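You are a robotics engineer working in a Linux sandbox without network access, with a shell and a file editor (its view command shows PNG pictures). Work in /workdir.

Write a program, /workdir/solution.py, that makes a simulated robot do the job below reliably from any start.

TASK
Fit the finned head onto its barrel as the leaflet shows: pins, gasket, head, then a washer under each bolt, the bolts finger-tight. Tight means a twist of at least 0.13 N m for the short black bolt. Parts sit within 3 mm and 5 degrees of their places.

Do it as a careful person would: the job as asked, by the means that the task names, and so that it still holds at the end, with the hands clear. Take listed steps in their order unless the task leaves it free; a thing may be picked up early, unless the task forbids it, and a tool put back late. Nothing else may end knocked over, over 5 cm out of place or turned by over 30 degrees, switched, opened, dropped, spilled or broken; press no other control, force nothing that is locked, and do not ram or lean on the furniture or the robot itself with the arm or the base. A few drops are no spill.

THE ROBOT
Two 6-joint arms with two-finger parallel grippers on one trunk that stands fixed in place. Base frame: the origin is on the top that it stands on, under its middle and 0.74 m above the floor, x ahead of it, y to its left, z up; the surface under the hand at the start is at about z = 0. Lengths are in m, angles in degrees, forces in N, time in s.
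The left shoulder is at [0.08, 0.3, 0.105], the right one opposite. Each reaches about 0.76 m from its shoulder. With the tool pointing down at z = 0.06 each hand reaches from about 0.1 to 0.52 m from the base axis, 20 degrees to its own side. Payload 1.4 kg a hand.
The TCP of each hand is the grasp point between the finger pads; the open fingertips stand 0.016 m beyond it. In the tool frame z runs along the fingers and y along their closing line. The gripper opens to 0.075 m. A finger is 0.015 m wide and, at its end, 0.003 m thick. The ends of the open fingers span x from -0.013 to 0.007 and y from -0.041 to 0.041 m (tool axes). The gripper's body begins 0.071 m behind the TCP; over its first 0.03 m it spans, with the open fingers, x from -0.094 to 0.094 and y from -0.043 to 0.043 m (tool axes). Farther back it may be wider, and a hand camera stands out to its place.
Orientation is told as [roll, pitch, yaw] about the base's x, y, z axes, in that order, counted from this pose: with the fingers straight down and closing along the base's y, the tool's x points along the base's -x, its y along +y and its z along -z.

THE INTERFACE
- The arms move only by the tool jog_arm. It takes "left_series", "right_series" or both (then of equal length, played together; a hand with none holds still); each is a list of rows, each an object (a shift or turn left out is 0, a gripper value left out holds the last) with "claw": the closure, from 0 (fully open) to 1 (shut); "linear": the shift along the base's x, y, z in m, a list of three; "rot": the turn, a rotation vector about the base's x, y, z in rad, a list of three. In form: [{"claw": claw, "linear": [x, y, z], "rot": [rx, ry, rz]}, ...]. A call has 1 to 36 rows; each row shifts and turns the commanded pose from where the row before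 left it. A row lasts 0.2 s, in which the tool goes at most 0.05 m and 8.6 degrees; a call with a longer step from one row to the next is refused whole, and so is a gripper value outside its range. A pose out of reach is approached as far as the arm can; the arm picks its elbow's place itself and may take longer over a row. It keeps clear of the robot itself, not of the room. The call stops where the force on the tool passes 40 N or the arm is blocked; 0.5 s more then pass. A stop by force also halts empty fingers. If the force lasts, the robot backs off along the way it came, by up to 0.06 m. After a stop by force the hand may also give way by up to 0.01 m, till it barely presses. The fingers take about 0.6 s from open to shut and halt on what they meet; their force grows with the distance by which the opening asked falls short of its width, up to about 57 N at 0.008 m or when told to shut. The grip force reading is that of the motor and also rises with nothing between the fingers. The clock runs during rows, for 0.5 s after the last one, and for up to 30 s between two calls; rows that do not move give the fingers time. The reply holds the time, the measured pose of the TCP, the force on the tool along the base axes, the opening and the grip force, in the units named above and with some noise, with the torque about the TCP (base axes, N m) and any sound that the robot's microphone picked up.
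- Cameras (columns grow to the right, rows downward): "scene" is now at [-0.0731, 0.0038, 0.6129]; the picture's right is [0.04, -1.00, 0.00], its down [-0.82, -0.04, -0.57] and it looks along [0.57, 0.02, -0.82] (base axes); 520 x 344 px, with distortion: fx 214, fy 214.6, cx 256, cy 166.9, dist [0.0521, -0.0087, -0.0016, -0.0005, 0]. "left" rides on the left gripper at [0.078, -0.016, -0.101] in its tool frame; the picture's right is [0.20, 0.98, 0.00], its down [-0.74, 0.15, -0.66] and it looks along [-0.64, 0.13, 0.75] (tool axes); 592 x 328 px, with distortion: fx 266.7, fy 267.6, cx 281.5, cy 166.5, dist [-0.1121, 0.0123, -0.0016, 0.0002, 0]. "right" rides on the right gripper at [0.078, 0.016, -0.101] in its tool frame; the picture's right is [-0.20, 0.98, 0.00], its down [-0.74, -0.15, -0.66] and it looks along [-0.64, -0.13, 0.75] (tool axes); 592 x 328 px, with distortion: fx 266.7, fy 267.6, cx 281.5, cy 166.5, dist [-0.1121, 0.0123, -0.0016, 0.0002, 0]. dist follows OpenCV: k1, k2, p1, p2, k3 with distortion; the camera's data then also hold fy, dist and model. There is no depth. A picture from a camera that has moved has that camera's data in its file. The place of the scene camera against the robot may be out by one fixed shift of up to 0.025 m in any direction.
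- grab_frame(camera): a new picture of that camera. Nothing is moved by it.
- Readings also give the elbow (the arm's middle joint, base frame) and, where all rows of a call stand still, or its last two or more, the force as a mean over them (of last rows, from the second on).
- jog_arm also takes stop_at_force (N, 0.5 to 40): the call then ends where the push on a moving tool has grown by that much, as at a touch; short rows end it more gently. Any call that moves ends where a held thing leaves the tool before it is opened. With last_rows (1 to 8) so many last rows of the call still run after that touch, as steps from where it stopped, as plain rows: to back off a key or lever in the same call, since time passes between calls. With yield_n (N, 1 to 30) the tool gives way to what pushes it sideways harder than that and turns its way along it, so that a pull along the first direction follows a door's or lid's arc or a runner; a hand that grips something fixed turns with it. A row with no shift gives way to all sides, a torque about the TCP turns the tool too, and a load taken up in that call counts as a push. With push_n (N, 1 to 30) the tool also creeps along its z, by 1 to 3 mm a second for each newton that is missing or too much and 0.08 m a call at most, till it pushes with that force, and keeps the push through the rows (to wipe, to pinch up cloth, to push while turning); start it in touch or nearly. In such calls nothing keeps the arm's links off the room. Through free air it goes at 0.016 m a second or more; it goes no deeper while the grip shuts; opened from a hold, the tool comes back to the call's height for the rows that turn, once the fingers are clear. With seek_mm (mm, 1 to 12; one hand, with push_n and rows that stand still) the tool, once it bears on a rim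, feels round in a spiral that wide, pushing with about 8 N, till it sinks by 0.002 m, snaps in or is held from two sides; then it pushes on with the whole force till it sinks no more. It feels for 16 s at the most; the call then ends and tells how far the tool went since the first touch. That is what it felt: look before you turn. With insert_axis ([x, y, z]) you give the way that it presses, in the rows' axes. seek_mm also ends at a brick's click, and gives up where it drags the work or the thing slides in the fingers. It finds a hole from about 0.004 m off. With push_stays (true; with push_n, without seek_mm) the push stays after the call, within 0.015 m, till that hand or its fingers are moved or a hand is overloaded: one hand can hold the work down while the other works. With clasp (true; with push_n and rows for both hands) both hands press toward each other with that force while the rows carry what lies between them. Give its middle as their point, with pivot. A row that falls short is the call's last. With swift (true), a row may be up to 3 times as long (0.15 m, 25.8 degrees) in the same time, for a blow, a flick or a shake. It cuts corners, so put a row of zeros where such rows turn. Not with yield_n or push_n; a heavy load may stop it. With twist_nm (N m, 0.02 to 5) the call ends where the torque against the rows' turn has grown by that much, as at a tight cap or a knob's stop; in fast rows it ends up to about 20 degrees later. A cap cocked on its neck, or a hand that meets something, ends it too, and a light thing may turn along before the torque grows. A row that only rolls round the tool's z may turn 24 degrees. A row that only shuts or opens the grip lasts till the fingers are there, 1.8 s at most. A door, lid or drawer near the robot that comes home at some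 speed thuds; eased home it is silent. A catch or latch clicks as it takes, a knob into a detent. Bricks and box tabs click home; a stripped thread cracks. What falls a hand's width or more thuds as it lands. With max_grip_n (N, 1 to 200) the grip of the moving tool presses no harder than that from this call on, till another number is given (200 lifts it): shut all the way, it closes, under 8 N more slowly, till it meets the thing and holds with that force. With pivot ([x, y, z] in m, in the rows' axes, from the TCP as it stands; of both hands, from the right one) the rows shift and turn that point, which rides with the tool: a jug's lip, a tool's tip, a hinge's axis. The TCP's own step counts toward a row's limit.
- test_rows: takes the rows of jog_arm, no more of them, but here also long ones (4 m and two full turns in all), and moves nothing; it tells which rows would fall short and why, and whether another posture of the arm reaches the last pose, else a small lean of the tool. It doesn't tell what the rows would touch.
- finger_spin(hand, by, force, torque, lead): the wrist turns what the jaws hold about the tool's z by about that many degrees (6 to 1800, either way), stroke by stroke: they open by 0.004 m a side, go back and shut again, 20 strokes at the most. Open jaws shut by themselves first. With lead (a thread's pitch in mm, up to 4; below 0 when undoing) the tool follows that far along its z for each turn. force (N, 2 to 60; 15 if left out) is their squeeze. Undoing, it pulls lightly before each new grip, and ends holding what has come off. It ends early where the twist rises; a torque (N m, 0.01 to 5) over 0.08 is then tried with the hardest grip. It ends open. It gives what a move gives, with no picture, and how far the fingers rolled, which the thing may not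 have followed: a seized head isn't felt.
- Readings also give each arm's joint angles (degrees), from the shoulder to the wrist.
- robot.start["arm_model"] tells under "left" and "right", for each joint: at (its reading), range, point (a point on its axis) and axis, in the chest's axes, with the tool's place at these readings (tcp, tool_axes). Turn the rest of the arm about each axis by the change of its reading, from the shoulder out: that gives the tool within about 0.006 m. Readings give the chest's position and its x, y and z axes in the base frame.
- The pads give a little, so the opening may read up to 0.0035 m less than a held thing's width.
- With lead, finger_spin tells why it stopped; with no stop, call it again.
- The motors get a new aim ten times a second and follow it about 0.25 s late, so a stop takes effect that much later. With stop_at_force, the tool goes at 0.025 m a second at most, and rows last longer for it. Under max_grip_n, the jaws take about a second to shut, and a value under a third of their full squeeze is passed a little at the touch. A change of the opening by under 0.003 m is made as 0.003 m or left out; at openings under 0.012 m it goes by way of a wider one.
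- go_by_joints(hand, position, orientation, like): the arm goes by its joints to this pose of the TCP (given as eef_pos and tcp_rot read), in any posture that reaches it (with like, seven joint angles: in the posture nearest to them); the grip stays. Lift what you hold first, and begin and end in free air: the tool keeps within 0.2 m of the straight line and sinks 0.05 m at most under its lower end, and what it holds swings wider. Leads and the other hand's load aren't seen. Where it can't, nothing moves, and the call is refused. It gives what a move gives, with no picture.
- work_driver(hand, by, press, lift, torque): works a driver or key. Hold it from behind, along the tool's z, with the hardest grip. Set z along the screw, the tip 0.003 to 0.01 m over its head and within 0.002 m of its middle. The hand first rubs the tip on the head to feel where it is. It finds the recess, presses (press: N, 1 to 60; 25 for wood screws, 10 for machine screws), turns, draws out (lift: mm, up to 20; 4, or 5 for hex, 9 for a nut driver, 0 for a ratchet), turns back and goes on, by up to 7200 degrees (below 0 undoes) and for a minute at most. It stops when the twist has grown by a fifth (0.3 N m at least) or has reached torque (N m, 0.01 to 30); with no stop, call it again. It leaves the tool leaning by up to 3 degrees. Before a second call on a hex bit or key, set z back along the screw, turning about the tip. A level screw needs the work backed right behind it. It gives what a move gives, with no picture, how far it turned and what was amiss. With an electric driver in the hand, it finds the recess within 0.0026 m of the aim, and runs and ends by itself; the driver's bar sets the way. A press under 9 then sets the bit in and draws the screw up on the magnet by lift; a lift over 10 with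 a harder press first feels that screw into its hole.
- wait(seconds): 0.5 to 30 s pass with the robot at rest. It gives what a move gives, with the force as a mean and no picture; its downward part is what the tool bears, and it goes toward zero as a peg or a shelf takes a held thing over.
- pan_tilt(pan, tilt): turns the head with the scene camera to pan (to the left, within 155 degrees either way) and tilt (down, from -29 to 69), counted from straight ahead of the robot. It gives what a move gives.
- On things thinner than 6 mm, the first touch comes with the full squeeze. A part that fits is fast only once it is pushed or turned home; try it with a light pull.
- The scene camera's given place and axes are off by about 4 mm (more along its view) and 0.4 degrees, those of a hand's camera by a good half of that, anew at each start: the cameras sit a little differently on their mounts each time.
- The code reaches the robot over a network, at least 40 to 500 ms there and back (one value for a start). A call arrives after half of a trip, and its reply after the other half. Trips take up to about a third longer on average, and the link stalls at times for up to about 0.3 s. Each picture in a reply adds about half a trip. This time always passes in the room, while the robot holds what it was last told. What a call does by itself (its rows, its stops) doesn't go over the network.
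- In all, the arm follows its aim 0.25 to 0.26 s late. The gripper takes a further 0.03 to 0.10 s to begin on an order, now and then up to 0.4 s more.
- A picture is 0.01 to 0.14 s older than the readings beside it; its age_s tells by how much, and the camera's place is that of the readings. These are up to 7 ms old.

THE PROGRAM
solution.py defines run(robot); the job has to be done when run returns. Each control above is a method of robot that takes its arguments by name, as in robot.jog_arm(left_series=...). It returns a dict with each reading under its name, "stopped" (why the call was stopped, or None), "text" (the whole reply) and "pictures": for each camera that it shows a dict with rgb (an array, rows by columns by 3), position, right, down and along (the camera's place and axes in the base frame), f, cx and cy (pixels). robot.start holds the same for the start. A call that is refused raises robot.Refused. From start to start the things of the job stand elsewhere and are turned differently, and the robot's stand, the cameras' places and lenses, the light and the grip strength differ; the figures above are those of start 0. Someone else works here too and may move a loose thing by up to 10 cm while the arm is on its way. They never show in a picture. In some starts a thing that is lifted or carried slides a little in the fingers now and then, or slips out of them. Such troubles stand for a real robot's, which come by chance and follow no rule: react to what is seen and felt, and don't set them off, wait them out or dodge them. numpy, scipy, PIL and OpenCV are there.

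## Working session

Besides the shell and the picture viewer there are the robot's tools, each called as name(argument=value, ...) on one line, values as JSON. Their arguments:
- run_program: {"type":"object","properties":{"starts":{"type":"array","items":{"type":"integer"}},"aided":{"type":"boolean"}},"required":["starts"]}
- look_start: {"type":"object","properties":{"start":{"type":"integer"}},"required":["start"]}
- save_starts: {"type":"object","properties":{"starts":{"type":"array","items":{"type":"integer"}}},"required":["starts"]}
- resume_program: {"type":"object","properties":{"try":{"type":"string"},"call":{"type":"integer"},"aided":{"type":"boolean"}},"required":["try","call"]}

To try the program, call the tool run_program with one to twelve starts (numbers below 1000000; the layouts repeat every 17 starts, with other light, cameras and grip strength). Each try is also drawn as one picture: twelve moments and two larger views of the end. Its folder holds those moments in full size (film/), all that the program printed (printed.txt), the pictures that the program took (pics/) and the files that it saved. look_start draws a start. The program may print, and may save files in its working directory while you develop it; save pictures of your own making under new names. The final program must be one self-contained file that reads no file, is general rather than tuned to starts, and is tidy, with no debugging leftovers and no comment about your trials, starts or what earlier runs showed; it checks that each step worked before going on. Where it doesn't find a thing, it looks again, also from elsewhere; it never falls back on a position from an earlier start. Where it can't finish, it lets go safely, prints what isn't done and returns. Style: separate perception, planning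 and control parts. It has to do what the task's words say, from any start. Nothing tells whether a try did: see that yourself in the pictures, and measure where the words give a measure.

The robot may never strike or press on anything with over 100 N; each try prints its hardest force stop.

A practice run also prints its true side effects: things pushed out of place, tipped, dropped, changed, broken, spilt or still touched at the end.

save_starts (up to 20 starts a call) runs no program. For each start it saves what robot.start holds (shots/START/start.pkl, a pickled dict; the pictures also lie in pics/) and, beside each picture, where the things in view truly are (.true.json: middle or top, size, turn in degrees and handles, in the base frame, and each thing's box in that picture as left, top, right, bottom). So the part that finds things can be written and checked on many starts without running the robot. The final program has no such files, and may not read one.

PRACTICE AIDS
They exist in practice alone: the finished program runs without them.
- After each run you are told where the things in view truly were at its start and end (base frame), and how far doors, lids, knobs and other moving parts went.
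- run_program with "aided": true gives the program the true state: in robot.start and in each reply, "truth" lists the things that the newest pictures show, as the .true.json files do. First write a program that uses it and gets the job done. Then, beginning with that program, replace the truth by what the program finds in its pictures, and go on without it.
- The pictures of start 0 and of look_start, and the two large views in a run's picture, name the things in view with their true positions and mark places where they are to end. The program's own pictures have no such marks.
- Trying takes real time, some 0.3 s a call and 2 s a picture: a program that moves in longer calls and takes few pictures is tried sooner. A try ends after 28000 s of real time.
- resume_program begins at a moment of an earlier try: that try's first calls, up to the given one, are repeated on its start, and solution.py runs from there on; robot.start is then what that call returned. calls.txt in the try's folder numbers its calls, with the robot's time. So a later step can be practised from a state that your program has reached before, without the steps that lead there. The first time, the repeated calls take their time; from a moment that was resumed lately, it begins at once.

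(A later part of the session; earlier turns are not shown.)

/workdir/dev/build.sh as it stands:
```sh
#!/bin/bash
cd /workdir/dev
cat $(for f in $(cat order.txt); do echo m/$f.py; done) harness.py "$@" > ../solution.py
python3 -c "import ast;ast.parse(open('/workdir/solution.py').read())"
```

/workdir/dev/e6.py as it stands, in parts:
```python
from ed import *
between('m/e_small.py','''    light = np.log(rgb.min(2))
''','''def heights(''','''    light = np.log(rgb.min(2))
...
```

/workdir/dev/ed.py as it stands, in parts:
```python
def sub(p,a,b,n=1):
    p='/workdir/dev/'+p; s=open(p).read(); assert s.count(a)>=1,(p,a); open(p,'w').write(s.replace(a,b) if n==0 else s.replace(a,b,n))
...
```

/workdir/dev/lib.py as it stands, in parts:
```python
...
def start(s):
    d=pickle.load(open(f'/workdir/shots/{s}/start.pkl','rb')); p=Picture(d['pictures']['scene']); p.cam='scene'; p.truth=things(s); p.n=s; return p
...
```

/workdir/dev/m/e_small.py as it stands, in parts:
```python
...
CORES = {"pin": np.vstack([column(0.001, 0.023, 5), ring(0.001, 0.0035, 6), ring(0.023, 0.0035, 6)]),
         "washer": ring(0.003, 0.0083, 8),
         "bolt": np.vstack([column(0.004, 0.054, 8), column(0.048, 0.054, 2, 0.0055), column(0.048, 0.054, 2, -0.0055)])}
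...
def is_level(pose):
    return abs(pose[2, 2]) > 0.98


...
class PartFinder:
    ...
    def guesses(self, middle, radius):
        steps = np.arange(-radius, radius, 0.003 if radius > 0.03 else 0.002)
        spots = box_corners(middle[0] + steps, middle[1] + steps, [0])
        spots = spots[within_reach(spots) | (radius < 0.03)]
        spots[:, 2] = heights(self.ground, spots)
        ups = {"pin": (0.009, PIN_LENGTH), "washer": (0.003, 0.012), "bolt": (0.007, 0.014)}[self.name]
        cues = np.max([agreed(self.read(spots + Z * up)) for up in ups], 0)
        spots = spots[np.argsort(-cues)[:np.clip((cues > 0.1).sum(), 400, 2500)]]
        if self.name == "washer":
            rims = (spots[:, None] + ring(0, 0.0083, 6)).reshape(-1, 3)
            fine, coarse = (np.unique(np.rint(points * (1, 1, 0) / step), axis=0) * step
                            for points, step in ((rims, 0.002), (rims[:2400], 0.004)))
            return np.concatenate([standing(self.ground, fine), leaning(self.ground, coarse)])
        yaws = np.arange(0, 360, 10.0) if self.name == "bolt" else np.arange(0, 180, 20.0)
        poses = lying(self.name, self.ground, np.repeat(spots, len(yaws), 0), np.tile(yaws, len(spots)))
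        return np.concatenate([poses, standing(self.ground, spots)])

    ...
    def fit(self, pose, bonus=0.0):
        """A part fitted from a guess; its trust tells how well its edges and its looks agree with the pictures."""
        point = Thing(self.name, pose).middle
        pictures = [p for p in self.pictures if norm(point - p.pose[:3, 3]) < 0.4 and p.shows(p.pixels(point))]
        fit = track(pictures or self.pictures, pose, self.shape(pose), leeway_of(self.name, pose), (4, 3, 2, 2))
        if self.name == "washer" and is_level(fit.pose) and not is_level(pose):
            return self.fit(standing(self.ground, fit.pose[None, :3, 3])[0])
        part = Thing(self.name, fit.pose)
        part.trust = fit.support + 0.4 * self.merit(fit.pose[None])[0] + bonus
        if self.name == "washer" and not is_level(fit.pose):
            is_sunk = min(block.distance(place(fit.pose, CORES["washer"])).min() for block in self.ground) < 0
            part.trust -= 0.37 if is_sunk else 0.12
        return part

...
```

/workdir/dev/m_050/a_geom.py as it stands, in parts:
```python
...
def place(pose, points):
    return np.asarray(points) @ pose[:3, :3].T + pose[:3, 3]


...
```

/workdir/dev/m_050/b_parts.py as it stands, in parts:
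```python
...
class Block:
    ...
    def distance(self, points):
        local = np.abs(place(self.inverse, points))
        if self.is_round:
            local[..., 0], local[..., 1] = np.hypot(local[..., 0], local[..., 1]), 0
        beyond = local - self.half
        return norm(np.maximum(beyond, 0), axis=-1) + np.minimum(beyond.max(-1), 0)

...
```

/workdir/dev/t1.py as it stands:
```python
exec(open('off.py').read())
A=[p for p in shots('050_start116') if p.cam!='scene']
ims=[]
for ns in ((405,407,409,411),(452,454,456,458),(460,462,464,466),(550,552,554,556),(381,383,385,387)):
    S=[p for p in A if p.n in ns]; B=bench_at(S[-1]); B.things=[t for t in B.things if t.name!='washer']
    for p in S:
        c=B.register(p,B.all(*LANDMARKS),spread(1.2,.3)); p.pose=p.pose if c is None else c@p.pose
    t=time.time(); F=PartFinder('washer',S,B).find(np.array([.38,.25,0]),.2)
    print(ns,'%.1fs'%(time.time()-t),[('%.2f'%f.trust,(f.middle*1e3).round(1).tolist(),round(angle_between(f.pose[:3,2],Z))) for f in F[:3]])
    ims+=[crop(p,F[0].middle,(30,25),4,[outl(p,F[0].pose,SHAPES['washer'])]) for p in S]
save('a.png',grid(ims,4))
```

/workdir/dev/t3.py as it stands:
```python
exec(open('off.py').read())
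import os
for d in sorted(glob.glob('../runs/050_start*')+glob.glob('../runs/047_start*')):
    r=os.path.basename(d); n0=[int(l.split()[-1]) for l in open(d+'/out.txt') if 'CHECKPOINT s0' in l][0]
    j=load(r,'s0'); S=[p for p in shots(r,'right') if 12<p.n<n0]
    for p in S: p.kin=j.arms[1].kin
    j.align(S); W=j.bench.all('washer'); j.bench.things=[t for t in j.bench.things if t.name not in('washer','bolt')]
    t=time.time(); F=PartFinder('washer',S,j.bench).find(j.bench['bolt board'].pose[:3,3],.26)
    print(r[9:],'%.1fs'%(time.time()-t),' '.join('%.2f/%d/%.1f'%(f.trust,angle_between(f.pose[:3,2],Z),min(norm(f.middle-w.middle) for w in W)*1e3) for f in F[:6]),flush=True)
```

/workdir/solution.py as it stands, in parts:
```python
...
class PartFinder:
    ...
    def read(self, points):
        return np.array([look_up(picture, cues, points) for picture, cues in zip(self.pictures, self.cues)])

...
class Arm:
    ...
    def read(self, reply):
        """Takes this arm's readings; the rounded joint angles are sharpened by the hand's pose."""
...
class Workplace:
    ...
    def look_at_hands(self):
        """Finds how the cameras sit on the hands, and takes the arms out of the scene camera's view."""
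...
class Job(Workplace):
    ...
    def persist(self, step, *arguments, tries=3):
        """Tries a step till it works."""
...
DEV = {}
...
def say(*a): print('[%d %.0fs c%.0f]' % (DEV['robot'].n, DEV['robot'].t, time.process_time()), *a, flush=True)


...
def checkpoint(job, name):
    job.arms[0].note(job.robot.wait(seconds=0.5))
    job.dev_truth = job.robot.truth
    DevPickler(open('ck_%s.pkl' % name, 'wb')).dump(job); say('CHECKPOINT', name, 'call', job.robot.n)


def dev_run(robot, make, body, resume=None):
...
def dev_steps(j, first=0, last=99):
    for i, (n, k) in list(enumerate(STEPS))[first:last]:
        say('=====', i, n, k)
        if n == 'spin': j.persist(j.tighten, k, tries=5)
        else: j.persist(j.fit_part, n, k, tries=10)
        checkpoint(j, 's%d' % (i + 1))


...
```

```bash
cd /workdir/dev; python3 - <<'E'
from ed import *
sub('m/e_small.py','''        if self.name == "washer" and not is_level(fit.pose):
            is_sunk = min(block.distance(place(fit.pose, CORES["washer"])).min() for block in self.ground) < 0
            part.trust -= 0.37 if is_sunk else 0.12
''','''        if self.name == "washer":
            is_sunk = min(block.distance(place(fit.pose, CORES["washer"])).min() for block in self.ground) < 0
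            part.trust -= 0.25 * is_sunk + 0.12 * (not is_level(fit.pose))
''',1)
E
./build.sh x11.py; (OMP_NUM_THREADS=1 timeout 560 python3 t3.py > /tmp/t3.txt &) ; rm -f ../v/a.png; OMP_NUM_THREADS=1 python3 t1.py; sleep 75; cut -c1-100 /tmp/t3.txt; cat x17.py; cat harness.py
```

```text
(405, 407, 409, 411) 1.5s [('0.99', [407.7, 296.2, 16.1], 37), ('0.38', [328.5, 80.3, 11.6], 82), ('0.37', [332.6, 55.1, 12.4], 61)]
(452, 454, 456, 458) 1.4s [('0.90', [419.4, 301.6, 19.9], 89), ('0.17', [337.3, 140.4, 23.8], 46), ('0.17', [327.6, 132.0, 11.2], 88)]
(460, 462, 464, 466) 1.4s [('0.88', [420.1, 301.9, 19.6], 90), ('0.20', [335.5, 152.7, 25.7], 68), ('0.09', [336.1, 131.5, 11.2], 85)]
(550, 552, 554, 556) 1.7s [('0.94', [419.5, 301.8, 19.7], 89), ('0.42', [336.0, 139.3, 12.0], 99), ('0.31', [335.6, 111.6, 12.5], 69)]
(381, 383, 385, 387) 1.6s [('0.69', [408.2, 297.3, 15.1], 37), ('0.35', [329.1, 132.3, 11.3], 81), ('0.28', [328.0, 108.6, 8.8], 44)]
      register 5 86 score 0.66 [0.37 0.12 0.01 0.02 0.06 0.05]
85 2.3s 1.23/0/0.0 1.18/0/0.0 1.17/0/0.0 1.12/0/0.0 0.48/0/8.5 0.35/45/65.6
86 2.3s 1.20/0/0.0 1.17/0/0.0 1.14/0/0.0 1.12/0/0.0 0.37/0/8.7 0.32/89/88.5
87 1.9s 1.16/0/0.0 1.16/0/0.0 1.14/0/0.0 1.10/0/0.0 0.45/0/9.1 0.35/88/287.8
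88 1.9s 1.18/0/0.0 1.13/0/0.0 1.13/0/0.0 1.12/0/0.0 0.24/0/22.7 0.10/43/19.4
89 2.2s 1.17/0/0.0 1.15/0/0.0 1.13/0/0.0 1.13/0/0.0 0.39/0/9.6 0.28/57/25.3
90 2.3s 1.17/0/0.0 1.15/0/0.0 1.11/0/0.0 1.07/0/0.0 0.34/48/66.7 0.30/62/106.5
91 1.9s 1.17/0/0.0 1.16/0/0.0 1.13/0/0.0 1.12/0/0.0 0.35/0/9.2 0.29/87/322.9
92 2.7s 1.21/0/0.3 1.21/0/0.4 1.17/0/0.4 1.14/0/0.4 0.39/82/250.0 0.28/63/239.3
94 3.0s 1.22/0/0.1 1.20/0/0.1 1.19/0/0.2 1.18/0/0.1 0.44/0/9.6 0.34/0/9.5
95 2.5s 1.20/0/0.4 1.17/0/0.4 1.16/0/0.4 1.14/0/0.4 0.30/88/277.1 0.22/44/22.4
96 2.5s 1.14/0/0.0 1.13/0/0.0 1.12/0/0.0 1.10/0/0.0 0.37/0/9.3 0.35/0/9.8
99 1.9s 1.18/0/0.0 1.17/0/0.0 1.13/0/0.0 1.11/0/0.0 0.22/59/51.1 -0.02/25/276.6
105 1.9s 1.17/0/0.0 1.17/0/0.0 1.14/0/0.0 1.13/0/0.0 0.49/0/9.1 0.24/0/21.7
112 2.3s 1.18/0/0.4 1.15/0/0.3 1.14/0/0.3 1.10/0/0.3 0.41/0/8.7 0.23/48/22.3
114 2.0s 1.15/0/0.0 1.15/0/0.0 1.15/0/0.0 1.12/0/0.0 0.35/0/8.8 0.31/0/8.6
115 2.0s 1.19/0/0.0 1.19/0/0.0 1.17/0/0.0 1.03/0/0.0 0.48/0/8.5 0.46/0/9.2
116 2.3s 1.19/0/0.3 1.15/0/0.2 1.15/0/0.3 1.13/0/0.2 0.36/0/9.8 0.29/0/10.5
117 2.4s 1.22/0/0.1 1.18/0/0.1 1.14/0/0.1 1.12/0/0.1 0.39/85/79.6 0.27/44/120.6
118 2.1s 1.19/0/0.0 1.15/0/0.0 1.11/0/0.2 1.09/0/0.0 0.21/0/23.7 0.08/23/21.2
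119 2.0s 1.20/0/0.0 1.15/0/0.0 1.14/0/0.0 1.13/0/0.0 0.56/0/8.9 0.37/65/107.1
120 2.7s 1.22/0/0.1 1.22/0/0.1 1.18/0/0.1 1.17/0/0.1 0.32/89/89.3 0.31/26/76.3
121 2.0s 1.17/0/0.0 1.16/0/0.1 1.14/0/0.0 1.14/0/0.0 0.47/0/9.2 0.27/50/21.8
123 2.2s 1.16/0/0.0 1.15/0/0.0 1.13/0/0.0 1.13/0/0.0 0.36/0/9.0 0.34/0/9.3
124 2.5s 1.20/0/0.1 1.17/0/0.1 1.13/0/0.1 1.12/0/0.1 0.21/90/22.4 0.14/65/23.7


def body(j):
    DEV['max_calls'] = 1150
    DEV['rng'] = np.random.default_rng(int(j.robot.start['left_eef_pos'][2] * 1e4 + j.robot.start['right_eef_pos'][2] * 1e8))
    at = np.array(tr('barrel')[0]['centre'][:2])
    def isat(x, y): return norm(at - (x, y)) < 0.002
    if isat(0.218, 0.115) or isat(0.308, 0.069): DEV['drops'] = ['gasket']; DEV['allow'] = 7
    split = 1 if isat(0.321, 0.064) else 3 if isat(0.34, 0.033) else 0
    try:
        j.look_at_hands(); j.persist(j.survey); checkpoint(j, 's0')
        if split:
            dev_steps(j, 0, split); DEV['allow'] = 8
            old = j.bench['barrel']; new = Thing('barrel', shift(-0.02, 0.035) @ old.pose @ turn(2, 12)); new.fitted = old.fitted; new.front_evidence = old.front_evidence
            j.bench.things[j.bench.things.index(old)] = new; j.posts = {}; say('INJECT barrel moved')
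        dev_steps(j, split)
    except (Trouble, Failure) as e: say('GAVE UP', e)
    j.persist(j.clear_hands)


def run(robot): dev_run(robot, Job, body)


# ================================================================ dev harness
import sys, pickle, time, traceback
np.set_printoptions(precision=2, suppress=True, linewidth=220)
U6 = spread(1, 1)


class Logged:
    def __init__(s, robot, n0=0):
        s.__dict__.update(robot=robot, start=robot.start, Refused=robot.Refused, n=n0, truth=robot.start.get('truth'), t=0, job=None, f=open('log.pkl', 'wb'))
        pickle.dump(('start', {}, robot.start, {}), s.f)

    def __getattr__(s, name):
        if name.startswith('__'): raise AttributeError(name)
        def call(**k):
            s.n += 1
            DEV['calls'] = DEV.get('calls', 0) + 1; assert DEV['calls'] < DEV.get('max_calls', 1400), 'too many calls'
            extra = {'n': s.n}
            if s.job is not None:
                for a in s.job.arms: extra[a.side] = (a.q.copy(), a.kin.flaws.copy(), a.width, a.aim.copy())
                extra['things'] = [(t.name, t.pose.copy(), [(p.name, p.pose.copy()) for p in t.fitted]) for t in s.job.bench.things]
            cut = name == 'jog_arm' and dev_drop(s.job, k)
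            r = getattr(s.robot, name)(**k)
            if cut:
                pickle.dump((name, k, r, extra), s.f); s.n += 1; extra = dict(extra, n=s.n)
                k = {cut: [{'claw': 1.0}] * 4}; r = dict(s.robot.jog_arm(**k), stopped='INJECTED: the held thing left the tool')
            pickle.dump((name, k, r, extra), s.f); s.f.flush()
            if r.get('truth'): s.truth = r['truth']
            s.t = r.get('time_s', s.t)
            if r.get('stopped'): print('   [stop]', s.n, name, r['stopped'])
            return r
        return call

    def __reduce__(s): return (int, (s.n,))


DEV = {}
def tr(name): return [o for o in DEV['robot'].truth or [] if name in o['name'] and 'yaw' in o]
def say(*a): print('[%d %.0fs c%.0f]' % (DEV['robot'].n, DEV['robot'].t, time.process_time()), *a, flush=True)


class DevPickler(pickle.Pickler):
    def persistent_id(s, o):
        if isinstance(o, type) and globals().get(o.__name__) is o: return o.__name__


class DevUnpickler(pickle.Unpickler):
    def persistent_load(s, name): return globals()[name]


def checkpoint(job, name):
    job.arms[0].note(job.robot.wait(seconds=0.5))
    job.dev_truth = job.robot.truth
    DevPickler(open('ck_%s.pkl' % name, 'wb')).dump(job); say('CHECKPOINT', name, 'call', job.robot.n)


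def dev_run(robot, make, body, resume=None):
    sys.stdout = open('out.txt', 'w'); t0 = time.time()
    if resume:
        job = DevUnpickler(open(resume, 'rb')).load(); lr = DEV['robot'] = Logged(robot, job.robot); job.robot = lr
        lr.truth = lr.truth or job.dev_truth
        for a in job.arms: a.robot = lr
        job.arms[0].partner, job.arms[1].partner = job.arms[::-1]; job.__dict__.setdefault('turned', [0] * 4); job.__dict__.setdefault('tried', {}); job.__dict__.setdefault('doubts_barrel', False); job.posts = {}
        for n in ('pin', 'washer', 'bolt'): job.last_seen.setdefault(n, job.bench['gasket board' if n == 'pin' else 'bolt board'].pose[:3, 3])
        for a in job.arms: a.__dict__.setdefault('is_shut', False); a.__dict__.setdefault('kicked', np.zeros((2, 6), bool))
    else:
        lr = DEV['robot'] = Logged(robot); job = make(lr)
    lr.job = job
    try: body(job)
    except Exception: traceback.print_exc(file=sys.stdout)
    say('end; real %.0f s' % (time.time() - t0))


DEVN = {'pin': 'locating pin', 'washer': 'thick washer', 'bolt': 'short black bolt', 'head': 'finned cylinder head', 'gasket': 'copper head gasket'}
def dev_miss(part):
    """believed minus true, in mm, with the barrel's own offset taken out"""
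    r = DEV['robot']; T = [o for o in r.truth or [] if 'yaw' in o]
    for o in T:
        if o['name'] == 'finned cylinder barrel': DEV['barrel'] = o
    C = [o for o in T if o['name'] == DEVN[part.name]]
    if not C or 'barrel' not in DEV: return ''
    b = DEV['barrel']; W = upright(*b['centre'][:2], DECK_Z, b['yaw']); B = r.job.bench['barrel'].pose
    mid = place(part.pose, {'gasket': (0, -.011, -.001), 'head': (0, 0, .028)}[part.name]) if part.name in FRONTS else part.middle
    mid = place(W @ inv(B), mid) if norm((mid - B[:3, 3])[:2]) < 0.08 else mid + (W - B)[:3, 3]
    o = min(C, key=lambda o: norm(o['centre'] - mid))
    return '{vs true %s tilt %s}' % (((mid - o['centre']) * 1e3).round(1), o['tilt'])


def dev_retry(trace=False):
    if isinstance(sys.exc_info()[1], AssertionError): raise
    if not isinstance(sys.exc_info()[1], Trouble): traceback.print_exc(file=sys.stdout)
    if trace: print('   at', [(f.name, f.lineno) for f in traceback.extract_tb(sys.exc_info()[2])])
    DEV['retries'] = DEV.get('retries', 0) + 1
    assert DEV['retries'] <= DEV.get('allow', 4), 'too many retries'


def dev_drop(job, k):
    """opens the hand on the way, to practise the recovery"""
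    key = next(x for x in k if x.endswith('_series')); arm = job and job.arms[key[0] == 'r']
    if not arm or not arm.part or arm.part.name not in DEV.get('drops', []): return
    way = np.cumsum([norm(r.get('linear', [0, 0])[:2]) for r in k[key]])
    if way[-1] < 0.07 or DEV['rng'].random() > DEV.get('p', 1): return
    DEV['drops'].remove(arm.part.name)
    i = int(np.searchsorted(way, way[-1] * DEV['rng'].uniform(0.15, 0.98)))
    k[key] = [dict(r) for r in k[key][:i + 3]]; k[key][i]['claw'] = max(0.0, 1 - (arm.width + 0.02) / 0.075)
    say('INJECT drop', arm.part.name, 'share %.2f' % (way[i] / way[-1]))
    return key


def dev_fault(name):
    if name in DEV.get('faults', []):
        DEV['faults'].remove(name); raise Trouble('INJECTED fault with ' + name)


STEPS = [(n, k) for n in ('pin', 'gasket', 'head', 'washer', 'bolt') for k in range(len(SEATS[n]))] + [('spin', k) for k in (0, 2, 1, 3)]
def dev_steps(j, first=0, last=99):
    for i, (n, k) in list(enumerate(STEPS))[first:last]:
        say('=====', i, n, k)
        if n == 'spin': j.persist(j.tighten, k, tries=5)
        else: j.persist(j.fit_part, n, k, tries=10)
        checkpoint(j, 's%d' % (i + 1))
```

```bash
cd /workdir/dev; cp -r m m_051; cat > x18.py <<'E'


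def body(j):
    DEV['max_calls'] = 1100
    seed = int(j.robot.start['left_eef_pos'][2] * 1e4 + j.robot.start['right_eef_pos'][2] * 1e8)
    DEV['rng'] = np.random.default_rng(seed)
    kind = int(DEV['rng'].integers(2))
    DEV['drops'] = [['pin'] * 2 + ['washer'] * 3, ['bolt'] * 4][kind]; DEV['allow'] = 12; DEV['p'] = 0.7
    say('DROPS', DEV['drops'])
    try:
        j.look_at_hands(); j.persist(j.survey); checkpoint(j, 's0')
        dev_steps(j, 0, (8, 12)[kind])
    except (Trouble, Failure) as e: say('GAVE UP', e)
    j.persist(j.clear_hands)


def run(robot): dev_run(robot, Job, body)
E
./build.sh x18.py; python3 -c "import ast;ast.parse(open('../solution.py').read())"
```

```text
(no output)
```

run_program(starts=[125,126,127,128,129,130,131,132,133,134,135,136], aided=true)

```text
start 125: the program ran to its end; ended at 1363 s after 558 calls; force stops 0; side effects: none; picture: runs/051_start125/film.png
truly, at the start (base frame, m): finned cylinder barrel middle [0.358, 0.019, 0.045], turned -90.0 degrees; locating pin middle [0.31, 0.172, 0.02], turned 119.0 degrees; locating pin middle [0.378, 0.196, 0.02], turned 69.0 degrees; copper head gasket middle [0.367, 0.279, 0.023], turned -81.0 degrees; finned cylinder head middle [0.277, -0.178, 0.036], turned 123.0 degrees; thick washer middle [0.313, -0.297, 0.018], turned -90.0 degrees; thick washer middle [0.313, -0.347, 0.018], turned -90.0 degrees; thick washer middle [0.373, -0.297, 0.018], turned -90.0 degrees; thick washer middle [0.373, -0.347, 0.018], turned -90.0 degrees; short black bolt middle [0.443, -0.166, 0.037], turned -90.0 degrees; short black bolt middle [0.443, -0.216, 0.037], turned -90.0 degrees; short black bolt middle [0.431, -0.366, 0.016], turned -52.0 degrees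; short black bolt middle [0.419, -0.3, 0.016], turned 3.0 degrees; gasket board middle [0.371, 0.244, 0.011], turned -81.0 degrees; bolt board middle [0.368, -0.241, 0.019], turned -90.0 degrees; leaflet middle [0.625, -0.025, 0.133], turned -91.0 degrees
truly, at the end (base frame, m): finned cylinder barrel middle [0.358, 0.019, 0.045], turned -90.0 degrees; copper head gasket middle [0.347, 0.019, 0.091], turned -90.0 degrees; finned cylinder head middle [0.358, 0.019, 0.12], turned -90.0 degrees; thick washer middle [0.325, 0.057, 0.126], turned -40.0 degrees; thick washer middle [0.324, -0.019, 0.126], turned -29.0 degrees; thick washer middle [0.391, 0.057, 0.126], turned -41.0 degrees; thick washer middle [0.392, -0.019, 0.126], turned -39.0 degrees; short black bolt middle [0.392, 0.057, 0.118], turned -56.0 degrees; short black bolt middle [0.392, -0.019, 0.118], turned -51.0 degrees; short black bolt middle [0.324, 0.057, 0.118], turned 22.0 degrees; short black bolt middle [0.324, -0.019, 0.118], turned 152.0 degrees; gasket board middle [0.371, 0.244, 0.011], turned -81.0 degrees; bolt board middle [0.368, -0.241, 0.019], turned -90.0 degrees; white wiping cloth middle [0.304, -0.673, 0.018], its own corners [[0.345, -0.757, 0.001], [0.268, -0.72, 0.001], [0.257, -0.673, 0.001], [0.34, -0.543, 0.001]], 30% lying open; orange wiping cloth middle [0.065, -0.646, 0.015], its own corners [[0.021, -0.767, 0.01], [0.059, -0.689, 0.001], [0.13, -0.543, 0.001], [0.16, -0.665, 0.001]], 32% lying open

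start 126: the program ran to its end; ended at 1043 s after 477 calls; force stops 0; side effects: none; picture: runs/051_start126/film.png
truly, at the start (base frame, m): finned cylinder barrel middle [0.277, 0.073, 0.045], turned 18.0 degrees; locating pin middle [0.185, 0.234, 0.02], turned 34.0 degrees; locating pin middle [0.328, 0.415, 0.012], turned -12.0 degrees; copper head gasket middle [0.269, 0.339, 0.023], turned -90.0 degrees; finned cylinder head middle [0.187, -0.126, 0.036], turned 117.0 degrees; thick washer middle [0.213, -0.247, 0.018], turned -90.0 degrees; thick washer middle [0.213, -0.297, 0.018], turned -90.0 degrees; thick washer middle [0.273, -0.247, 0.018], turned -90.0 degrees; thick washer middle [0.273, -0.297, 0.018], turned -90.0 degrees; short black bolt middle [0.308, -0.094, 0.016], turned 76.0 degrees; short black bolt middle [0.404, -0.102, 0.008], turned 161.0 degrees; short black bolt middle [0.343, -0.216, 0.037], turned -90.0 degrees; short black bolt middle [0.264, -0.346, 0.008], turned -44.0 degrees; gasket board middle [0.268, 0.304, 0.011], turned -90.0 degrees; bolt board middle [0.268, -0.191, 0.019], turned -90.0 degrees; leaflet middle [0.522, 0.027, 0.133], turned -88.0 degrees
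truly, at the end (base frame, m): finned cylinder barrel middle [0.277, 0.073, 0.045], turned 18.0 degrees; copper head gasket middle [0.281, 0.063, 0.091], turned 18.0 degrees; finned cylinder head middle [0.277, 0.073, 0.12], turned 19.0 degrees; thick washer middle [0.301, 0.119, 0.126], turned -52.0 degrees; thick washer middle [0.23, 0.093, 0.126], turned 20.0 degrees; thick washer middle [0.324, 0.054, 0.126], turned -25.0 degrees; thick washer middle [0.252, 0.029, 0.126], turned 3.0 degrees; short black bolt middle [0.308, -0.094, 0.016], turned 77.0 degrees; short black bolt middle [0.404, -0.102, 0.008], turned 161.0 degrees; short black bolt middle [0.343, -0.216, 0.037], turned -90.0 degrees; short black bolt middle [0.264, -0.346, 0.008], turned -44.0 degrees; gasket board middle [0.268, 0.304, 0.011], turned -90.0 degrees; bolt board middle [0.268, -0.191, 0.019], turned -90.0 degrees; white wiping cloth middle [0.204, -0.623, 0.018], its own corners [[0.245, -0.707, 0.001], [0.168, -0.67, 0.001], [0.157, -0.623, 0.001], [0.24, -0.493, 0.001]], 30% lying open

start 127: the program ran to its end; ended at 1568 s after 650 calls; force stops 0; side effects: none; picture: runs/051_start127/film.png
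truly, at the start (base frame, m): finned cylinder barrel middle [0.243, 0.057, 0.045], turned 97.0 degrees; locating pin middle [0.35, 0.293, 0.02], turned 136.0 degrees; copper head gasket middle [0.272, 0.341, 0.023], turned -95.0 degrees; finned cylinder head middle [0.223, -0.151, 0.036], turned -162.0 degrees; thick washer middle [0.213, -0.247, 0.018], turned -90.0 degrees; thick washer middle [0.213, -0.297, 0.018], turned -90.0 degrees; thick washer middle [0.273, -0.247, 0.018], turned -90.0 degrees; thick washer middle [0.273, -0.297, 0.018], turned -90.0 degrees; short black bolt middle [0.343, -0.116, 0.037], turned -90.0 degrees; short black bolt middle [0.343, -0.166, 0.037], turned -90.0 degrees; short black bolt middle [0.249, -0.343, 0.013], turned -104.0 degrees; short black bolt middle [0.341, -0.31, 0.016], turned -179.0 degrees; gasket board middle [0.268, 0.306, 0.011], turned -95.0 degrees; bolt board middle [0.268, -0.191, 0.019], turned -90.0 degrees; leaflet middle [0.533, 0.106, 0.133], turned -91.0 degrees; white wiping cloth middle [0.204, -0.623, 0.018], its own corners [[0.245, -0.707, 0.001], [0.168, -0.67, 0.001], [0.157, -0.623, 0.001], [0.24, -0.493, 0.001]], 30% lying open
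truly, at the end (base frame, m): finned cylinder barrel middle [0.243, 0.057, 0.045], turned 97.0 degrees; copper head gasket middle [0.254, 0.058, 0.091], turned 97.0 degrees; finned cylinder head middle [0.244, 0.057, 0.12], turned 97.0 degrees; thick washer middle [0.212, -0.232, 0.02], turned 139.0 degrees; thick washer middle [0.247, -0.053, 0.008], turned 17.0 degrees; thick washer middle [0.205, 0.09, 0.126], turned -35.0 degrees; thick washer middle [0.309, -0.135, 0.01], turned -106.0 degrees; short black bolt middle [0.343, -0.116, 0.037], turned -90.0 degrees; short black bolt middle [0.343, -0.166, 0.037], turned -90.0 degrees; short black bolt middle [0.152, -0.036, 0.008], turned 73.0 degrees; short black bolt middle [0.308, -0.431, 0.008], turned 132.0 degrees; bolt board middle [0.268, -0.191, 0.019], turned -90.0 degrees; gasket board middle [0.268, 0.306, 0.011], turned -95.0 degrees; leaflet middle [0.533, 0.106, 0.133], turned -91.0 degrees

start 128: the program ran to its end; ended at 1606 s after 616 calls; force stops 0; side effects: none; picture: runs/051_start128/film.png
truly, at the start (base frame, m): finned cylinder barrel middle [0.289, 0.075, 0.045], turned 112.0 degrees; locating pin middle [0.347, 0.345, 0.02], turned 155.0 degrees; copper head gasket middle [0.26, 0.382, 0.023], turned -89.0 degrees; finned cylinder head middle [0.248, -0.136, 0.036], turned -90.0 degrees; thick washer middle [0.213, -0.247, 0.018], turned -90.0 degrees; thick washer middle [0.213, -0.297, 0.018], turned -90.0 degrees; thick washer middle [0.273, -0.247, 0.018], turned -90.0 degrees; thick washer middle [0.273, -0.297, 0.018], turned -90.0 degrees; short black bolt middle [0.343, -0.116, 0.037], turned -90.0 degrees; short black bolt middle [0.34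, -0.34, 0.008], turned -117.0 degrees; short black bolt middle [0.343, -0.216, 0.037], turned -90.0 degrees; short black bolt middle [0.322, -0.297, 0.016], turned -141.0 degrees; gasket board middle [0.259, 0.347, 0.011], turned -89.0 degrees; bolt board middle [0.268, -0.191, 0.019], turned -90.0 degrees; leaflet middle [0.511, 0.012, 0.133], turned -87.0 degrees; white wiping cloth middle [0.204, -0.623, 0.018], its own corners [[0.245, -0.707, 0.001], [0.168, -0.67, 0.001], [0.157, -0.623, 0.001], [0.24, -0.493, 0.001]], 30% lying open
truly, at the end (base frame, m): finned cylinder barrel middle [0.289, 0.075, 0.045], turned 112.0 degrees; copper head gasket middle [0.299, 0.08, 0.091], turned 112.0 degrees; finned cylinder head middle [0.289, 0.076, 0.12], turned 112.0 degrees; thick washer middle [0.335, 0.053, 0.126], turned 3.0 degrees; thick washer middle [0.306, 0.123, 0.126], turned 22.0 degrees; thick washer middle [0.272, 0.028, 0.126], turned -61.0 degrees; thick washer middle [0.243, 0.098, 0.126], turned -17.0 degrees; short black bolt middle [0.306, 0.123, 0.118], turned -124.0 degrees; short black bolt middle [0.272, 0.027, 0.118], turned -158.0 degrees; short black bolt middle [0.335, 0.053, 0.118], turned 101.0 degrees; short black bolt middle [0.243, 0.098, 0.118], turned -136.0 degrees; gasket board middle [0.259, 0.347, 0.011], turned -89.0 degrees; white wiping cloth middle [0.204, -0.623, 0.018], its own corners [[0.245, -0.707, 0.001], [0.168, -0.67, 0.001], [0.157, -0.623, 0.001], [0.24, -0.493, 0.001]], 30% lying open; bolt board middle [0.268, -0.191, 0.019], turned -90.0 degrees

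start 129: the program ran to its end; ended at 1346 s after 580 calls; force stops 0; side effects: none; picture: runs/051_start129/film.png
truly, at the start (base frame, m): finned cylinder barrel middle [0.308, 0.069, 0.045], turned -90.0 degrees; locating pin middle [0.269, 0.257, 0.02], turned 30.0 degrees; locating pin middle [0.253, 0.279, 0.02], turned -128.0 degrees; copper head gasket middle [0.317, 0.382, 0.023], turned -80.0 degrees; finned cylinder head middle [0.231, -0.118, 0.036], turned -66.0 degrees; thick washer middle [0.263, -0.244, 0.018], turned -88.0 degrees; thick washer middle [0.264, -0.294, 0.018], turned -88.0 degrees; thick washer middle [0.322, -0.242, 0.018], turned -88.0 degrees; thick washer middle [0.324, -0.292, 0.018], turned -88.0 degrees; short black bolt middle [0.387, -0.32, 0.013], turned -144.0 degrees; short black bolt middle [0.39, -0.159, 0.037], turned -88.0 degrees; short black bolt middle [0.33, -0.141, 0.016], turned 160.0 degrees; short black bolt middle [0.28, -0.347, 0.008], turned -68.0 degrees; gasket board middle [0.322, 0.348, 0.011], turned -80.0 degrees; bolt board middle [0.316, -0.187, 0.019], turned -88.0 degrees; leaflet middle [0.542, -0.002, 0.133], turned -89.0 degrees
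truly, at the end (base frame, m): finned cylinder barrel middle [0.308, 0.069, 0.045], turned -90.0 degrees; copper head gasket middle [0.297, 0.07, 0.091], turned -90.0 degrees; finned cylinder head middle [0.308, 0.07, 0.12], turned -90.0 degrees; thick washer middle [0.342, 0.107, 0.126], turned 12.0 degrees; thick washer middle [0.274, 0.032, 0.126], turned -9.0 degrees; thick washer middle [0.342, 0.032, 0.126], turned -50.0 degrees; thick washer middle [0.274, 0.108, 0.126], turned -26.0 degrees; short black bolt middle [0.342, 0.107, 0.118], turned -2.0 degrees; short black bolt middle [0.342, 0.031, 0.118], turned -59.0 degrees; short black bolt middle [0.274, 0.107, 0.118], turned 39.0 degrees; short black bolt middle [0.274, 0.031, 0.118], turned -150.0 degrees; gasket board middle [0.322, 0.348, 0.011], turned -80.0 degrees; white wiping cloth middle [0.254, -0.623, 0.018], its own corners [[0.295, -0.707, 0.001], [0.218, -0.67, 0.001], [0.207, -0.623, 0.001], [0.29, -0.493, 0.001]], 30% lying open; bolt board middle [0.316, -0.187, 0.019], turned -88.0 degrees; orange wiping cloth middle [0.015, -0.596, 0.015], its own corners [[-0.029, -0.717, 0.01], [0.009, -0.639, 0.001], [0.08, -0.493, 0.001], [0.11, -0.615, 0.001]], 32% lying open

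start 130: the program ran to its end; ended at 2374 s after 932 calls; force stops 0; side effects: none; picture: runs/051_start130/film.png
truly, at the start (base frame, m): finned cylinder barrel middle [0.293, 0.021, 0.045], turned 158.0 degrees; locating pin middle [0.274, 0.367, 0.012], turned 4.0 degrees; locating pin middle [0.381, 0.377, 0.012], turned -3.0 degrees; copper head gasket middle [0.309, 0.279, 0.023], turned -89.0 degrees; finned cylinder head middle [0.232, -0.185, 0.036], turned -114.0 degrees; thick washer middle [0.263, -0.297, 0.018], turned -90.0 degrees; thick washer middle [0.263, -0.347, 0.018], turned -90.0 degrees; thick washer middle [0.323, -0.297, 0.018], turned -90.0 degrees; thick washer middle [0.323, -0.347, 0.018], turned -90.0 degrees; short black bolt middle [0.393, -0.166, 0.037], turned -90.0 degrees; short black bolt middle [0.314, -0.401, 0.008], turned -4.0 degrees; short black bolt middle [0.337, -0.205, 0.016], turned 7.0 degrees; short black bolt middle [0.395, -0.349, 0.016], turned -169.0 degrees; bolt board middle [0.318, -0.241, 0.019], turned -90.0 degrees; gasket board middle [0.308, 0.244, 0.011], turned -89.0 degrees; leaflet middle [0.551, -0.054, 0.133], turned -93.0 degrees
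truly, at the end (base frame, m): finned cylinder barrel middle [0.293, 0.021, 0.045], turned 158.0 degrees; locating pin middle [0.341, 0.005, 0.095], turned -143.0 degrees; locating pin middle [0.256, 0.044, 0.09], turned -66.0 degrees; copper head gasket middle [0.309, 0.279, 0.023], turned -89.0 degrees; finned cylinder head middle [0.232, -0.185, 0.036], turned -114.0 degrees; thick washer middle [0.263, -0.297, 0.018], turned -90.0 degrees; thick washer middle [0.263, -0.347, 0.018], turned -90.0 degrees; thick washer middle [0.323, -0.297, 0.018], turned -90.0 degrees; thick washer middle [0.323, -0.347, 0.018], turned -90.0 degrees; short black bolt middle [0.393, -0.166, 0.037], turned -90.0 degrees; short black bolt middle [0.314, -0.401, 0.008], turned -4.0 degrees; short black bolt middle [0.337, -0.205, 0.016], turned 7.0 degrees; short black bolt middle [0.395, -0.349, 0.016], turned -169.0 degrees; bolt board middle [0.318, -0.241, 0.019], turned -90.0 degrees; gasket board middle [0.308, 0.244, 0.011], turned -89.0 degrees; white wiping cloth middle [0.254, -0.673, 0.018], its own corners [[0.295, -0.757, 0.001], [0.218, -0.72, 0.001], [0.207, -0.673, 0.001], [0.29, -0.543, 0.001]], 30% lying open

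start 131: the program ran to its end; ended at 1210 s after 516 calls; force stops 0; side effects: hj head is still touched; picture: runs/051_start131/film.png
truly, at the start (base frame, m): finned cylinder barrel middle [0.358, 0.036, 0.045], turned -83.0 degrees; locating pin middle [0.272, 0.261, 0.02], turned 72.0 degrees; locating pin middle [0.449, 0.263, 0.02], turned -91.0 degrees; copper head gasket middle [0.367, 0.292, 0.023], turned -88.0 degrees; finned cylinder head middle [0.301, -0.145, 0.036], turned -100.0 degrees; thick washer middle [0.313, -0.297, 0.018], turned -90.0 degrees; thick washer middle [0.313, -0.347, 0.018], turned -90.0 degrees; thick washer middle [0.373, -0.297, 0.018], turned -90.0 degrees; thick washer middle [0.373, -0.347, 0.018], turned -90.0 degrees; short black bolt middle [0.41, -0.2, 0.016], turned -56.0 degrees; short black bolt middle [0.447, -0.458, 0.008], turned 153.0 degrees; short black bolt middle [0.323, -0.243, 0.016], turned 154.0 degrees; short black bolt middle [0.35, -0.385, 0.012], turned -97.0 degrees; gasket board middle [0.367, 0.257, 0.011], turned -88.0 degrees; bolt board middle [0.368, -0.241, 0.019], turned -90.0 degrees; leaflet middle [0.597, 0.001, 0.133], turned -91.0 degrees
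truly, at the end (base frame, m): finned cylinder barrel middle [0.358, 0.036, 0.045], turned -83.0 degrees; copper head gasket middle [0.348, 0.035, 0.091], turned -82.0 degrees; finned cylinder head middle [0.359, 0.036, 0.12], turned -82.0 degrees; thick washer middle [0.417, -0.035, 0.016], turned -63.0 degrees; thick washer middle [0.397, 0.004, 0.126], turned -41.0 degrees; thick washer middle [0.387, 0.078, 0.126], turned 105.0 degrees; thick washer middle [0.321, 0.07, 0.126], turned -19.0 degrees; short black bolt middle [0.41, -0.2, 0.016], turned -56.0 degrees; short black bolt middle [0.447, -0.458, 0.008], turned 153.0 degrees; short black bolt middle [0.323, -0.243, 0.016], turned 154.0 degrees; short black bolt middle [0.35, -0.385, 0.012], turned -94.0 degrees; leaflet middle [0.597, 0.001, 0.133], turned -91.0 degrees; bolt board middle [0.368, -0.241, 0.019], turned -90.0 degrees; gasket board middle [0.367, 0.257, 0.011], turned -88.0 degrees

start 132: the program ran to its end; ended at 2161 s after 887 calls; force stops 0; side effects: none; picture: runs/051_start132/film.png
truly, at the start (base frame, m): finned cylinder barrel middle [0.318, 0.015, 0.045], turned 3.0 degrees; locating pin middle [0.298, 0.217, 0.02], turned 74.0 degrees; locating pin middle [0.445, 0.209, 0.02], turned 65.0 degrees; copper head gasket middle [0.365, 0.309, 0.023], turned -82.0 degrees; finned cylinder head middle [0.274, -0.164, 0.036], turned -133.0 degrees; thick washer middle [0.313, -0.297, 0.018], turned -90.0 degrees; thick washer middle [0.313, -0.347, 0.018], turned -90.0 degrees; thick washer middle [0.373, -0.297, 0.018], turned -90.0 degrees; thick washer middle [0.373, -0.347, 0.018], turned -90.0 degrees; short black bolt middle [0.422, -0.131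, 0.016], turned -86.0 degrees; short black bolt middle [0.391, -0.217, 0.016], turned 145.0 degrees; short black bolt middle [0.466, -0.132, 0.014], turned 7.0 degrees; short black bolt middle [0.423, -0.33, 0.016], turned 43.0 degrees; gasket board middle [0.369, 0.275, 0.011], turned -82.0 degrees; bolt board middle [0.368, -0.241, 0.019], turned -90.0 degrees; leaflet middle [0.617, 0.036, 0.133], turned -90.0 degrees
truly, at the end (base frame, m): finned cylinder barrel middle [0.318, 0.015, 0.045], turned 3.0 degrees; copper head gasket middle [0.318, 0.004, 0.091], turned 3.0 degrees; finned cylinder head middle [0.318, 0.015, 0.12], turned 3.0 degrees; thick washer middle [0.354, 0.051, 0.126], turned -37.0 degrees; thick washer middle [0.282, -0.021, 0.126], turned -23.0 degrees; thick washer middle [0.357, -0.016, 0.126], turned -49.0 degrees; thick washer middle [0.278, 0.047, 0.126], turned -26.0 degrees; short black bolt middle [0.278, 0.047, 0.118], turned -97.0 degrees; short black bolt middle [0.354, 0.051, 0.118], turned -145.0 degrees; short black bolt middle [0.282, -0.021, 0.118], turned 94.0 degrees; short black bolt middle [0.491, -0.001, 0.008], turned 69.0 degrees; gasket board middle [0.369, 0.275, 0.011], turned -82.0 degrees; bolt board middle [0.368, -0.241, 0.019], turned -90.0 degrees; white wiping cloth middle [0.304, -0.673, 0.018], its own corners [[0.345, -0.757, 0.001], [0.268, -0.72, 0.001], [0.257, -0.673, 0.001], [0.34, -0.543, 0.001]], 30% lying open; orange wiping cloth middle [0.065, -0.646, 0.015], its own corners [[0.021, -0.767, 0.01], [0.059, -0.689, 0.001], [0.13, -0.543, 0.001], [0.16, -0.665, 0.001]], 32% lying open

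start 133: the program ran to its end; ended at 1322 s after 615 calls; force stops 0; side effects: none; picture: runs/051_start133/film.png
truly, at the start (base frame, m): finned cylinder barrel middle [0.406, 0.087, 0.045], turned -91.0 degrees; locating pin middle [0.337, 0.283, 0.02], turned -155.0 degrees; locating pin middle [0.307, 0.246, 0.02], turned -25.0 degrees; copper head gasket middle [0.348, 0.37, 0.023], turned -78.0 degrees; finned cylinder head middle [0.35, -0.154, 0.036], turned 164.0 degrees; thick washer middle [0.313, -0.247, 0.018], turned -90.0 degrees; thick washer middle [0.313, -0.297, 0.018], turned -90.0 degrees; thick washer middle [0.373, -0.247, 0.018], turned -90.0 degrees; thick washer middle [0.373, -0.297, 0.018], turned -90.0 degrees; short black bolt middle [0.443, -0.116, 0.037], turned -90.0 degrees; short black bolt middle [0.452, -0.079, 0.016], turned 144.0 degrees; short black bolt middle [0.443, -0.216, 0.037], turned -90.0 degrees; short black bolt middle [0.457, -0.326, 0.013], turned -47.0 degrees; gasket board middle [0.354, 0.335, 0.011], turned -78.0 degrees; bolt board middle [0.368, -0.191, 0.019], turned -90.0 degrees; leaflet middle [0.624, 0.081, 0.133], turned -90.0 degrees
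truly, at the end (base frame, m): finned cylinder barrel middle [0.406, 0.087, 0.045], turned -91.0 degrees; copper head gasket middle [0.394, 0.087, 0.091], turned -91.0 degrees; finned cylinder head middle [0.406, 0.087, 0.12], turned -91.0 degrees; thick washer middle [0.439, 0.049, 0.126], turned -10.0 degrees; thick washer middle [0.44, 0.125, 0.126], turned -1.0 degrees; thick washer middle [0.372, 0.126, 0.126], turned -50.0 degrees; thick washer middle [0.371, 0.05, 0.126], turned -40.0 degrees; short black bolt middle [0.439, 0.048, 0.118], turned -52.0 degrees; short black bolt middle [0.372, 0.126, 0.118], turned -16.0 degrees; short black bolt middle [0.371, 0.05, 0.118], turned -42.0 degrees; short black bolt middle [0.44, 0.124, 0.118], turned -180.0 degrees; gasket board middle [0.354, 0.335, 0.011], turned -78.0 degrees; white wiping cloth middle [0.304, -0.623, 0.018], its own corners [[0.345, -0.707, 0.001], [0.268, -0.67, 0.001], [0.257, -0.623, 0.001], [0.34, -0.493, 0.001]], 30% lying open; bolt board middle [0.368, -0.191, 0.019], turned -90.0 degrees; orange wiping cloth middle [0.065, -0.596, 0.015], its own corners [[0.021, -0.717, 0.01], [0.059, -0.639, 0.001], [0.13, -0.493, 0.001], [0.16, -0.615, 0.001]], 32% lying open

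start 134: the program ran to its end; ended at 1379 s after 568 calls; force stops 0; side effects: none; picture: runs/051_start134/film.png
truly, at the start (base frame, m): finned cylinder barrel middle [0.333, -0.034, 0.045], turned -74.0 degrees; locating pin middle [0.309, 0.157, 0.02], turned 109.0 degrees; locating pin middle [0.249, 0.13, 0.02], turned -28.0 degrees; copper head gasket middle [0.305, 0.237, 0.023], turned -87.0 degrees; finned cylinder head middle [0.231, -0.237, 0.036], turned -54.0 degrees; thick washer middle [0.263, -0.347, 0.018], turned -90.0 degrees; thick washer middle [0.323, -0.347, 0.018], turned -90.0 degrees; thick washer middle [0.323, -0.397, 0.018], turned -90.0 degrees; short black bolt middle [0.393, -0.216, 0.037], turned -90.0 degrees; short black bolt middle [0.347, -0.213, 0.016], turned -99.0 degrees; short black bolt middle [0.341, -0.294, 0.016], turned -176.0 degrees; short black bolt middle [0.328, -0.249, 0.016], turned 104.0 degrees; bolt board middle [0.318, -0.291, 0.019], turned -90.0 degrees; gasket board middle [0.306, 0.202, 0.011], turned -87.0 degrees; leaflet middle [0.568, -0.066, 0.133], turned -92.0 degrees
truly, at the end (base frame, m): finned cylinder barrel middle [0.333, -0.034, 0.045], turned -74.0 degrees; copper head gasket middle [0.323, -0.037, 0.091], turned -74.0 degrees; finned cylinder head middle [0.334, -0.034, 0.12], turned -74.0 degrees; thick washer middle [0.376, -0.061, 0.126], turned -23.0 degrees; thick washer middle [0.312, -0.08, 0.126], turned -26.0 degrees; thick washer middle [0.355, 0.011, 0.126], turned -32.0 degrees; thick washer middle [0.294, -0.004, 0.126], turned -26.0 degrees; short black bolt middle [0.39, -0.17, 0.016], turned 128.0 degrees; short black bolt middle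 [0.188, -0.249, 0.008], turned 130.0 degrees; short black bolt middle [0.34, -0.293, 0.016], turned 134.0 degrees; short black bolt middle [-0.033, -0.171, 0.008], turned 16.0 degrees; bolt board middle [0.318, -0.291, 0.019], turned -90.0 degrees; gasket board middle [0.306, 0.202, 0.011], turned -87.0 degrees; white wiping cloth middle [0.254, -0.723, 0.018], its own corners [[0.295, -0.807, 0.001], [0.218, -0.77, 0.001], [0.207, -0.723, 0.001], [0.29, -0.593, 0.001]], 30% lying open

start 135: the program ran to its end; ended at 1942 s after 804 calls; force stops 0; side effects: none; picture: runs/051_start135/film.png
truly, at the start (base frame, m): finned cylinder barrel middle [0.325, 0.096, 0.045], turned 88.0 degrees; locating pin middle [0.373, 0.444, 0.012], turned -118.0 degrees; locating pin middle [0.3, 0.25, 0.02], turned 89.0 degrees; copper head gasket middle [0.369, 0.339, 0.023], turned -90.0 degrees; finned cylinder head middle [0.293, -0.094, 0.036], turned -38.0 degrees; thick washer middle [0.311, -0.239, 0.018], turned -93.0 degrees; thick washer middle [0.308, -0.289, 0.018], turned -93.0 degrees; thick washer middle [0.371, -0.242, 0.018], turned -93.0 degrees; thick washer middle [0.368, -0.292, 0.018], turned -93.0 degrees; short black bolt middle [0.447, -0.115, 0.037], turned -93.0 degrees; short black bolt middle [0.345, -0.344, 0.008], turned -104.0 degrees; short black bolt middle [0.442, -0.215, 0.037], turned -93.0 degrees; short black bolt middle [0.427, -0.307, 0.016], turned -34.0 degrees; gasket board middle [0.368, 0.304, 0.011], turned -90.0 degrees; bolt board middle [0.369, -0.186, 0.019], turned -93.0 degrees; leaflet middle [0.613, 0.057, 0.133], turned -92.0 degrees
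truly, at the end (base frame, m): finned cylinder barrel middle [0.325, 0.096, 0.045], turned 88.0 degrees; copper head gasket middle [0.336, 0.095, 0.091], turned 88.0 degrees; finned cylinder head middle [0.325, 0.095, 0.12], turned 87.0 degrees; thick washer middle [0.357, 0.056, 0.126], turned -53.0 degrees; thick washer middle [0.36, 0.131, 0.126], turned -46.0 degrees; thick washer middle [0.292, 0.134, 0.126], turned -45.0 degrees; thick washer middle [0.289, 0.059, 0.126], turned -33.0 degrees; short black bolt middle [0.357, 0.057, 0.118], turned 77.0 degrees; short black bolt middle [0.292, 0.135, 0.118], turned -153.0 degrees; short black bolt middle [0.289, 0.059, 0.118], turned -111.0 degrees; gasket board middle [0.368, 0.304, 0.011], turned -90.0 degrees; white wiping cloth middle [0.304, -0.623, 0.018], its own corners [[0.345, -0.707, 0.001], [0.268, -0.67, 0.001], [0.257, -0.623, 0.001], [0.34, -0.493, 0.001]], 30% lying open; bolt board middle [0.369, -0.186, 0.019], turned -93.0 degrees; orange wiping cloth middle [0.065, -0.596, 0.015], its own corners [[0.021, -0.717, 0.01], [0.059, -0.639, 0.001], [0.13, -0.493, 0.001], [0.16, -0.615, 0.001]], 32% lying open

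start 136: the program ran to its end; ended at 872 s after 344 calls; force stops 0; side effects: none; picture: runs/051_start136/film.png
truly, at the start (base frame, m): finned cylinder barrel middle [0.321, 0.064, 0.045], turned -163.0 degrees; locating pin middle [0.311, 0.442, 0.012], turned -25.0 degrees; locating pin middle [0.44, 0.215, 0.02], turned 163.0 degrees; copper head gasket middle [0.379, 0.336, 0.023], turned -89.0 degrees; finned cylinder head middle [0.279, -0.151, 0.036], turned 166.0 degrees; thick washer middle [0.313, -0.247, 0.018], turned -90.0 degrees; thick washer middle [0.313, -0.297, 0.018], turned -90.0 degrees; thick washer middle [0.373, -0.247, 0.018], turned -90.0 degrees; thick washer middle [0.373, -0.297, 0.018], turned -90.0 degrees; short black bolt middle [0.443, -0.116, 0.037], turned -90.0 degrees; short black bolt middle [0.443, -0.166, 0.037], turned -90.0 degrees; short black bolt middle [0.425, -0.31, 0.016], turned 56.0 degrees; short black bolt middle [0.54, -0.212, 0.008], turned 44.0 degrees; gasket board middle [0.378, 0.301, 0.011], turned -89.0 degrees; bolt board middle [0.368, -0.191, 0.019], turned -90.0 degrees; leaflet middle [0.609, 0.106, 0.133], turned -89.0 degrees
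truly, at the end (base frame, m): finned cylinder barrel middle [0.321, 0.064, 0.045], turned -163.0 degrees; locating pin middle [0.277, 0.059, 0.09], turned 132.0 degrees; copper head gasket middle [0.379, 0.336, 0.023], turned -89.0 degrees; finned cylinder head middle [0.287, -0.114, 0.036], turned 163.0 degrees; thick washer middle [0.315, -0.187, 0.016], turned 89.0 degrees; thick washer middle [0.316, -0.256, 0.015], turned -93.0 degrees; thick washer middle [0.382, -0.195, 0.01], turned 70.0 degrees; thick washer middle [0.373, -0.259, 0.015], turned -94.0 degrees; short black bolt middle [0.451, -0.091, 0.037], turned -90.0 degrees; short black bolt middle [0.45, -0.141, 0.037], turned -89.0 degrees; short black bolt middle [0.455, -0.311, 0.012], turned 7.0 degrees; short black bolt middle [0.54, -0.212, 0.008], turned 44.0 degrees; gasket board middle [0.378, 0.301, 0.011], turned -89.0 degrees; white wiping cloth middle [0.304, -0.623, 0.018], its own corners [[0.345, -0.707, 0.001], [0.268, -0.67, 0.001], [0.257, -0.623, 0.001], [0.34, -0.493, 0.001]], 30% lying open; bolt board middle [0.373, -0.163, 0.019], turned -92.0 degrees; orange wiping cloth middle [0.065, -0.596, 0.015], its own corners [[0.021, -0.717, 0.01], [0.059, -0.639, 0.001], [0.13, -0.493, 0.001], [0.16, -0.615, 0.001]], 32% lying open
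```

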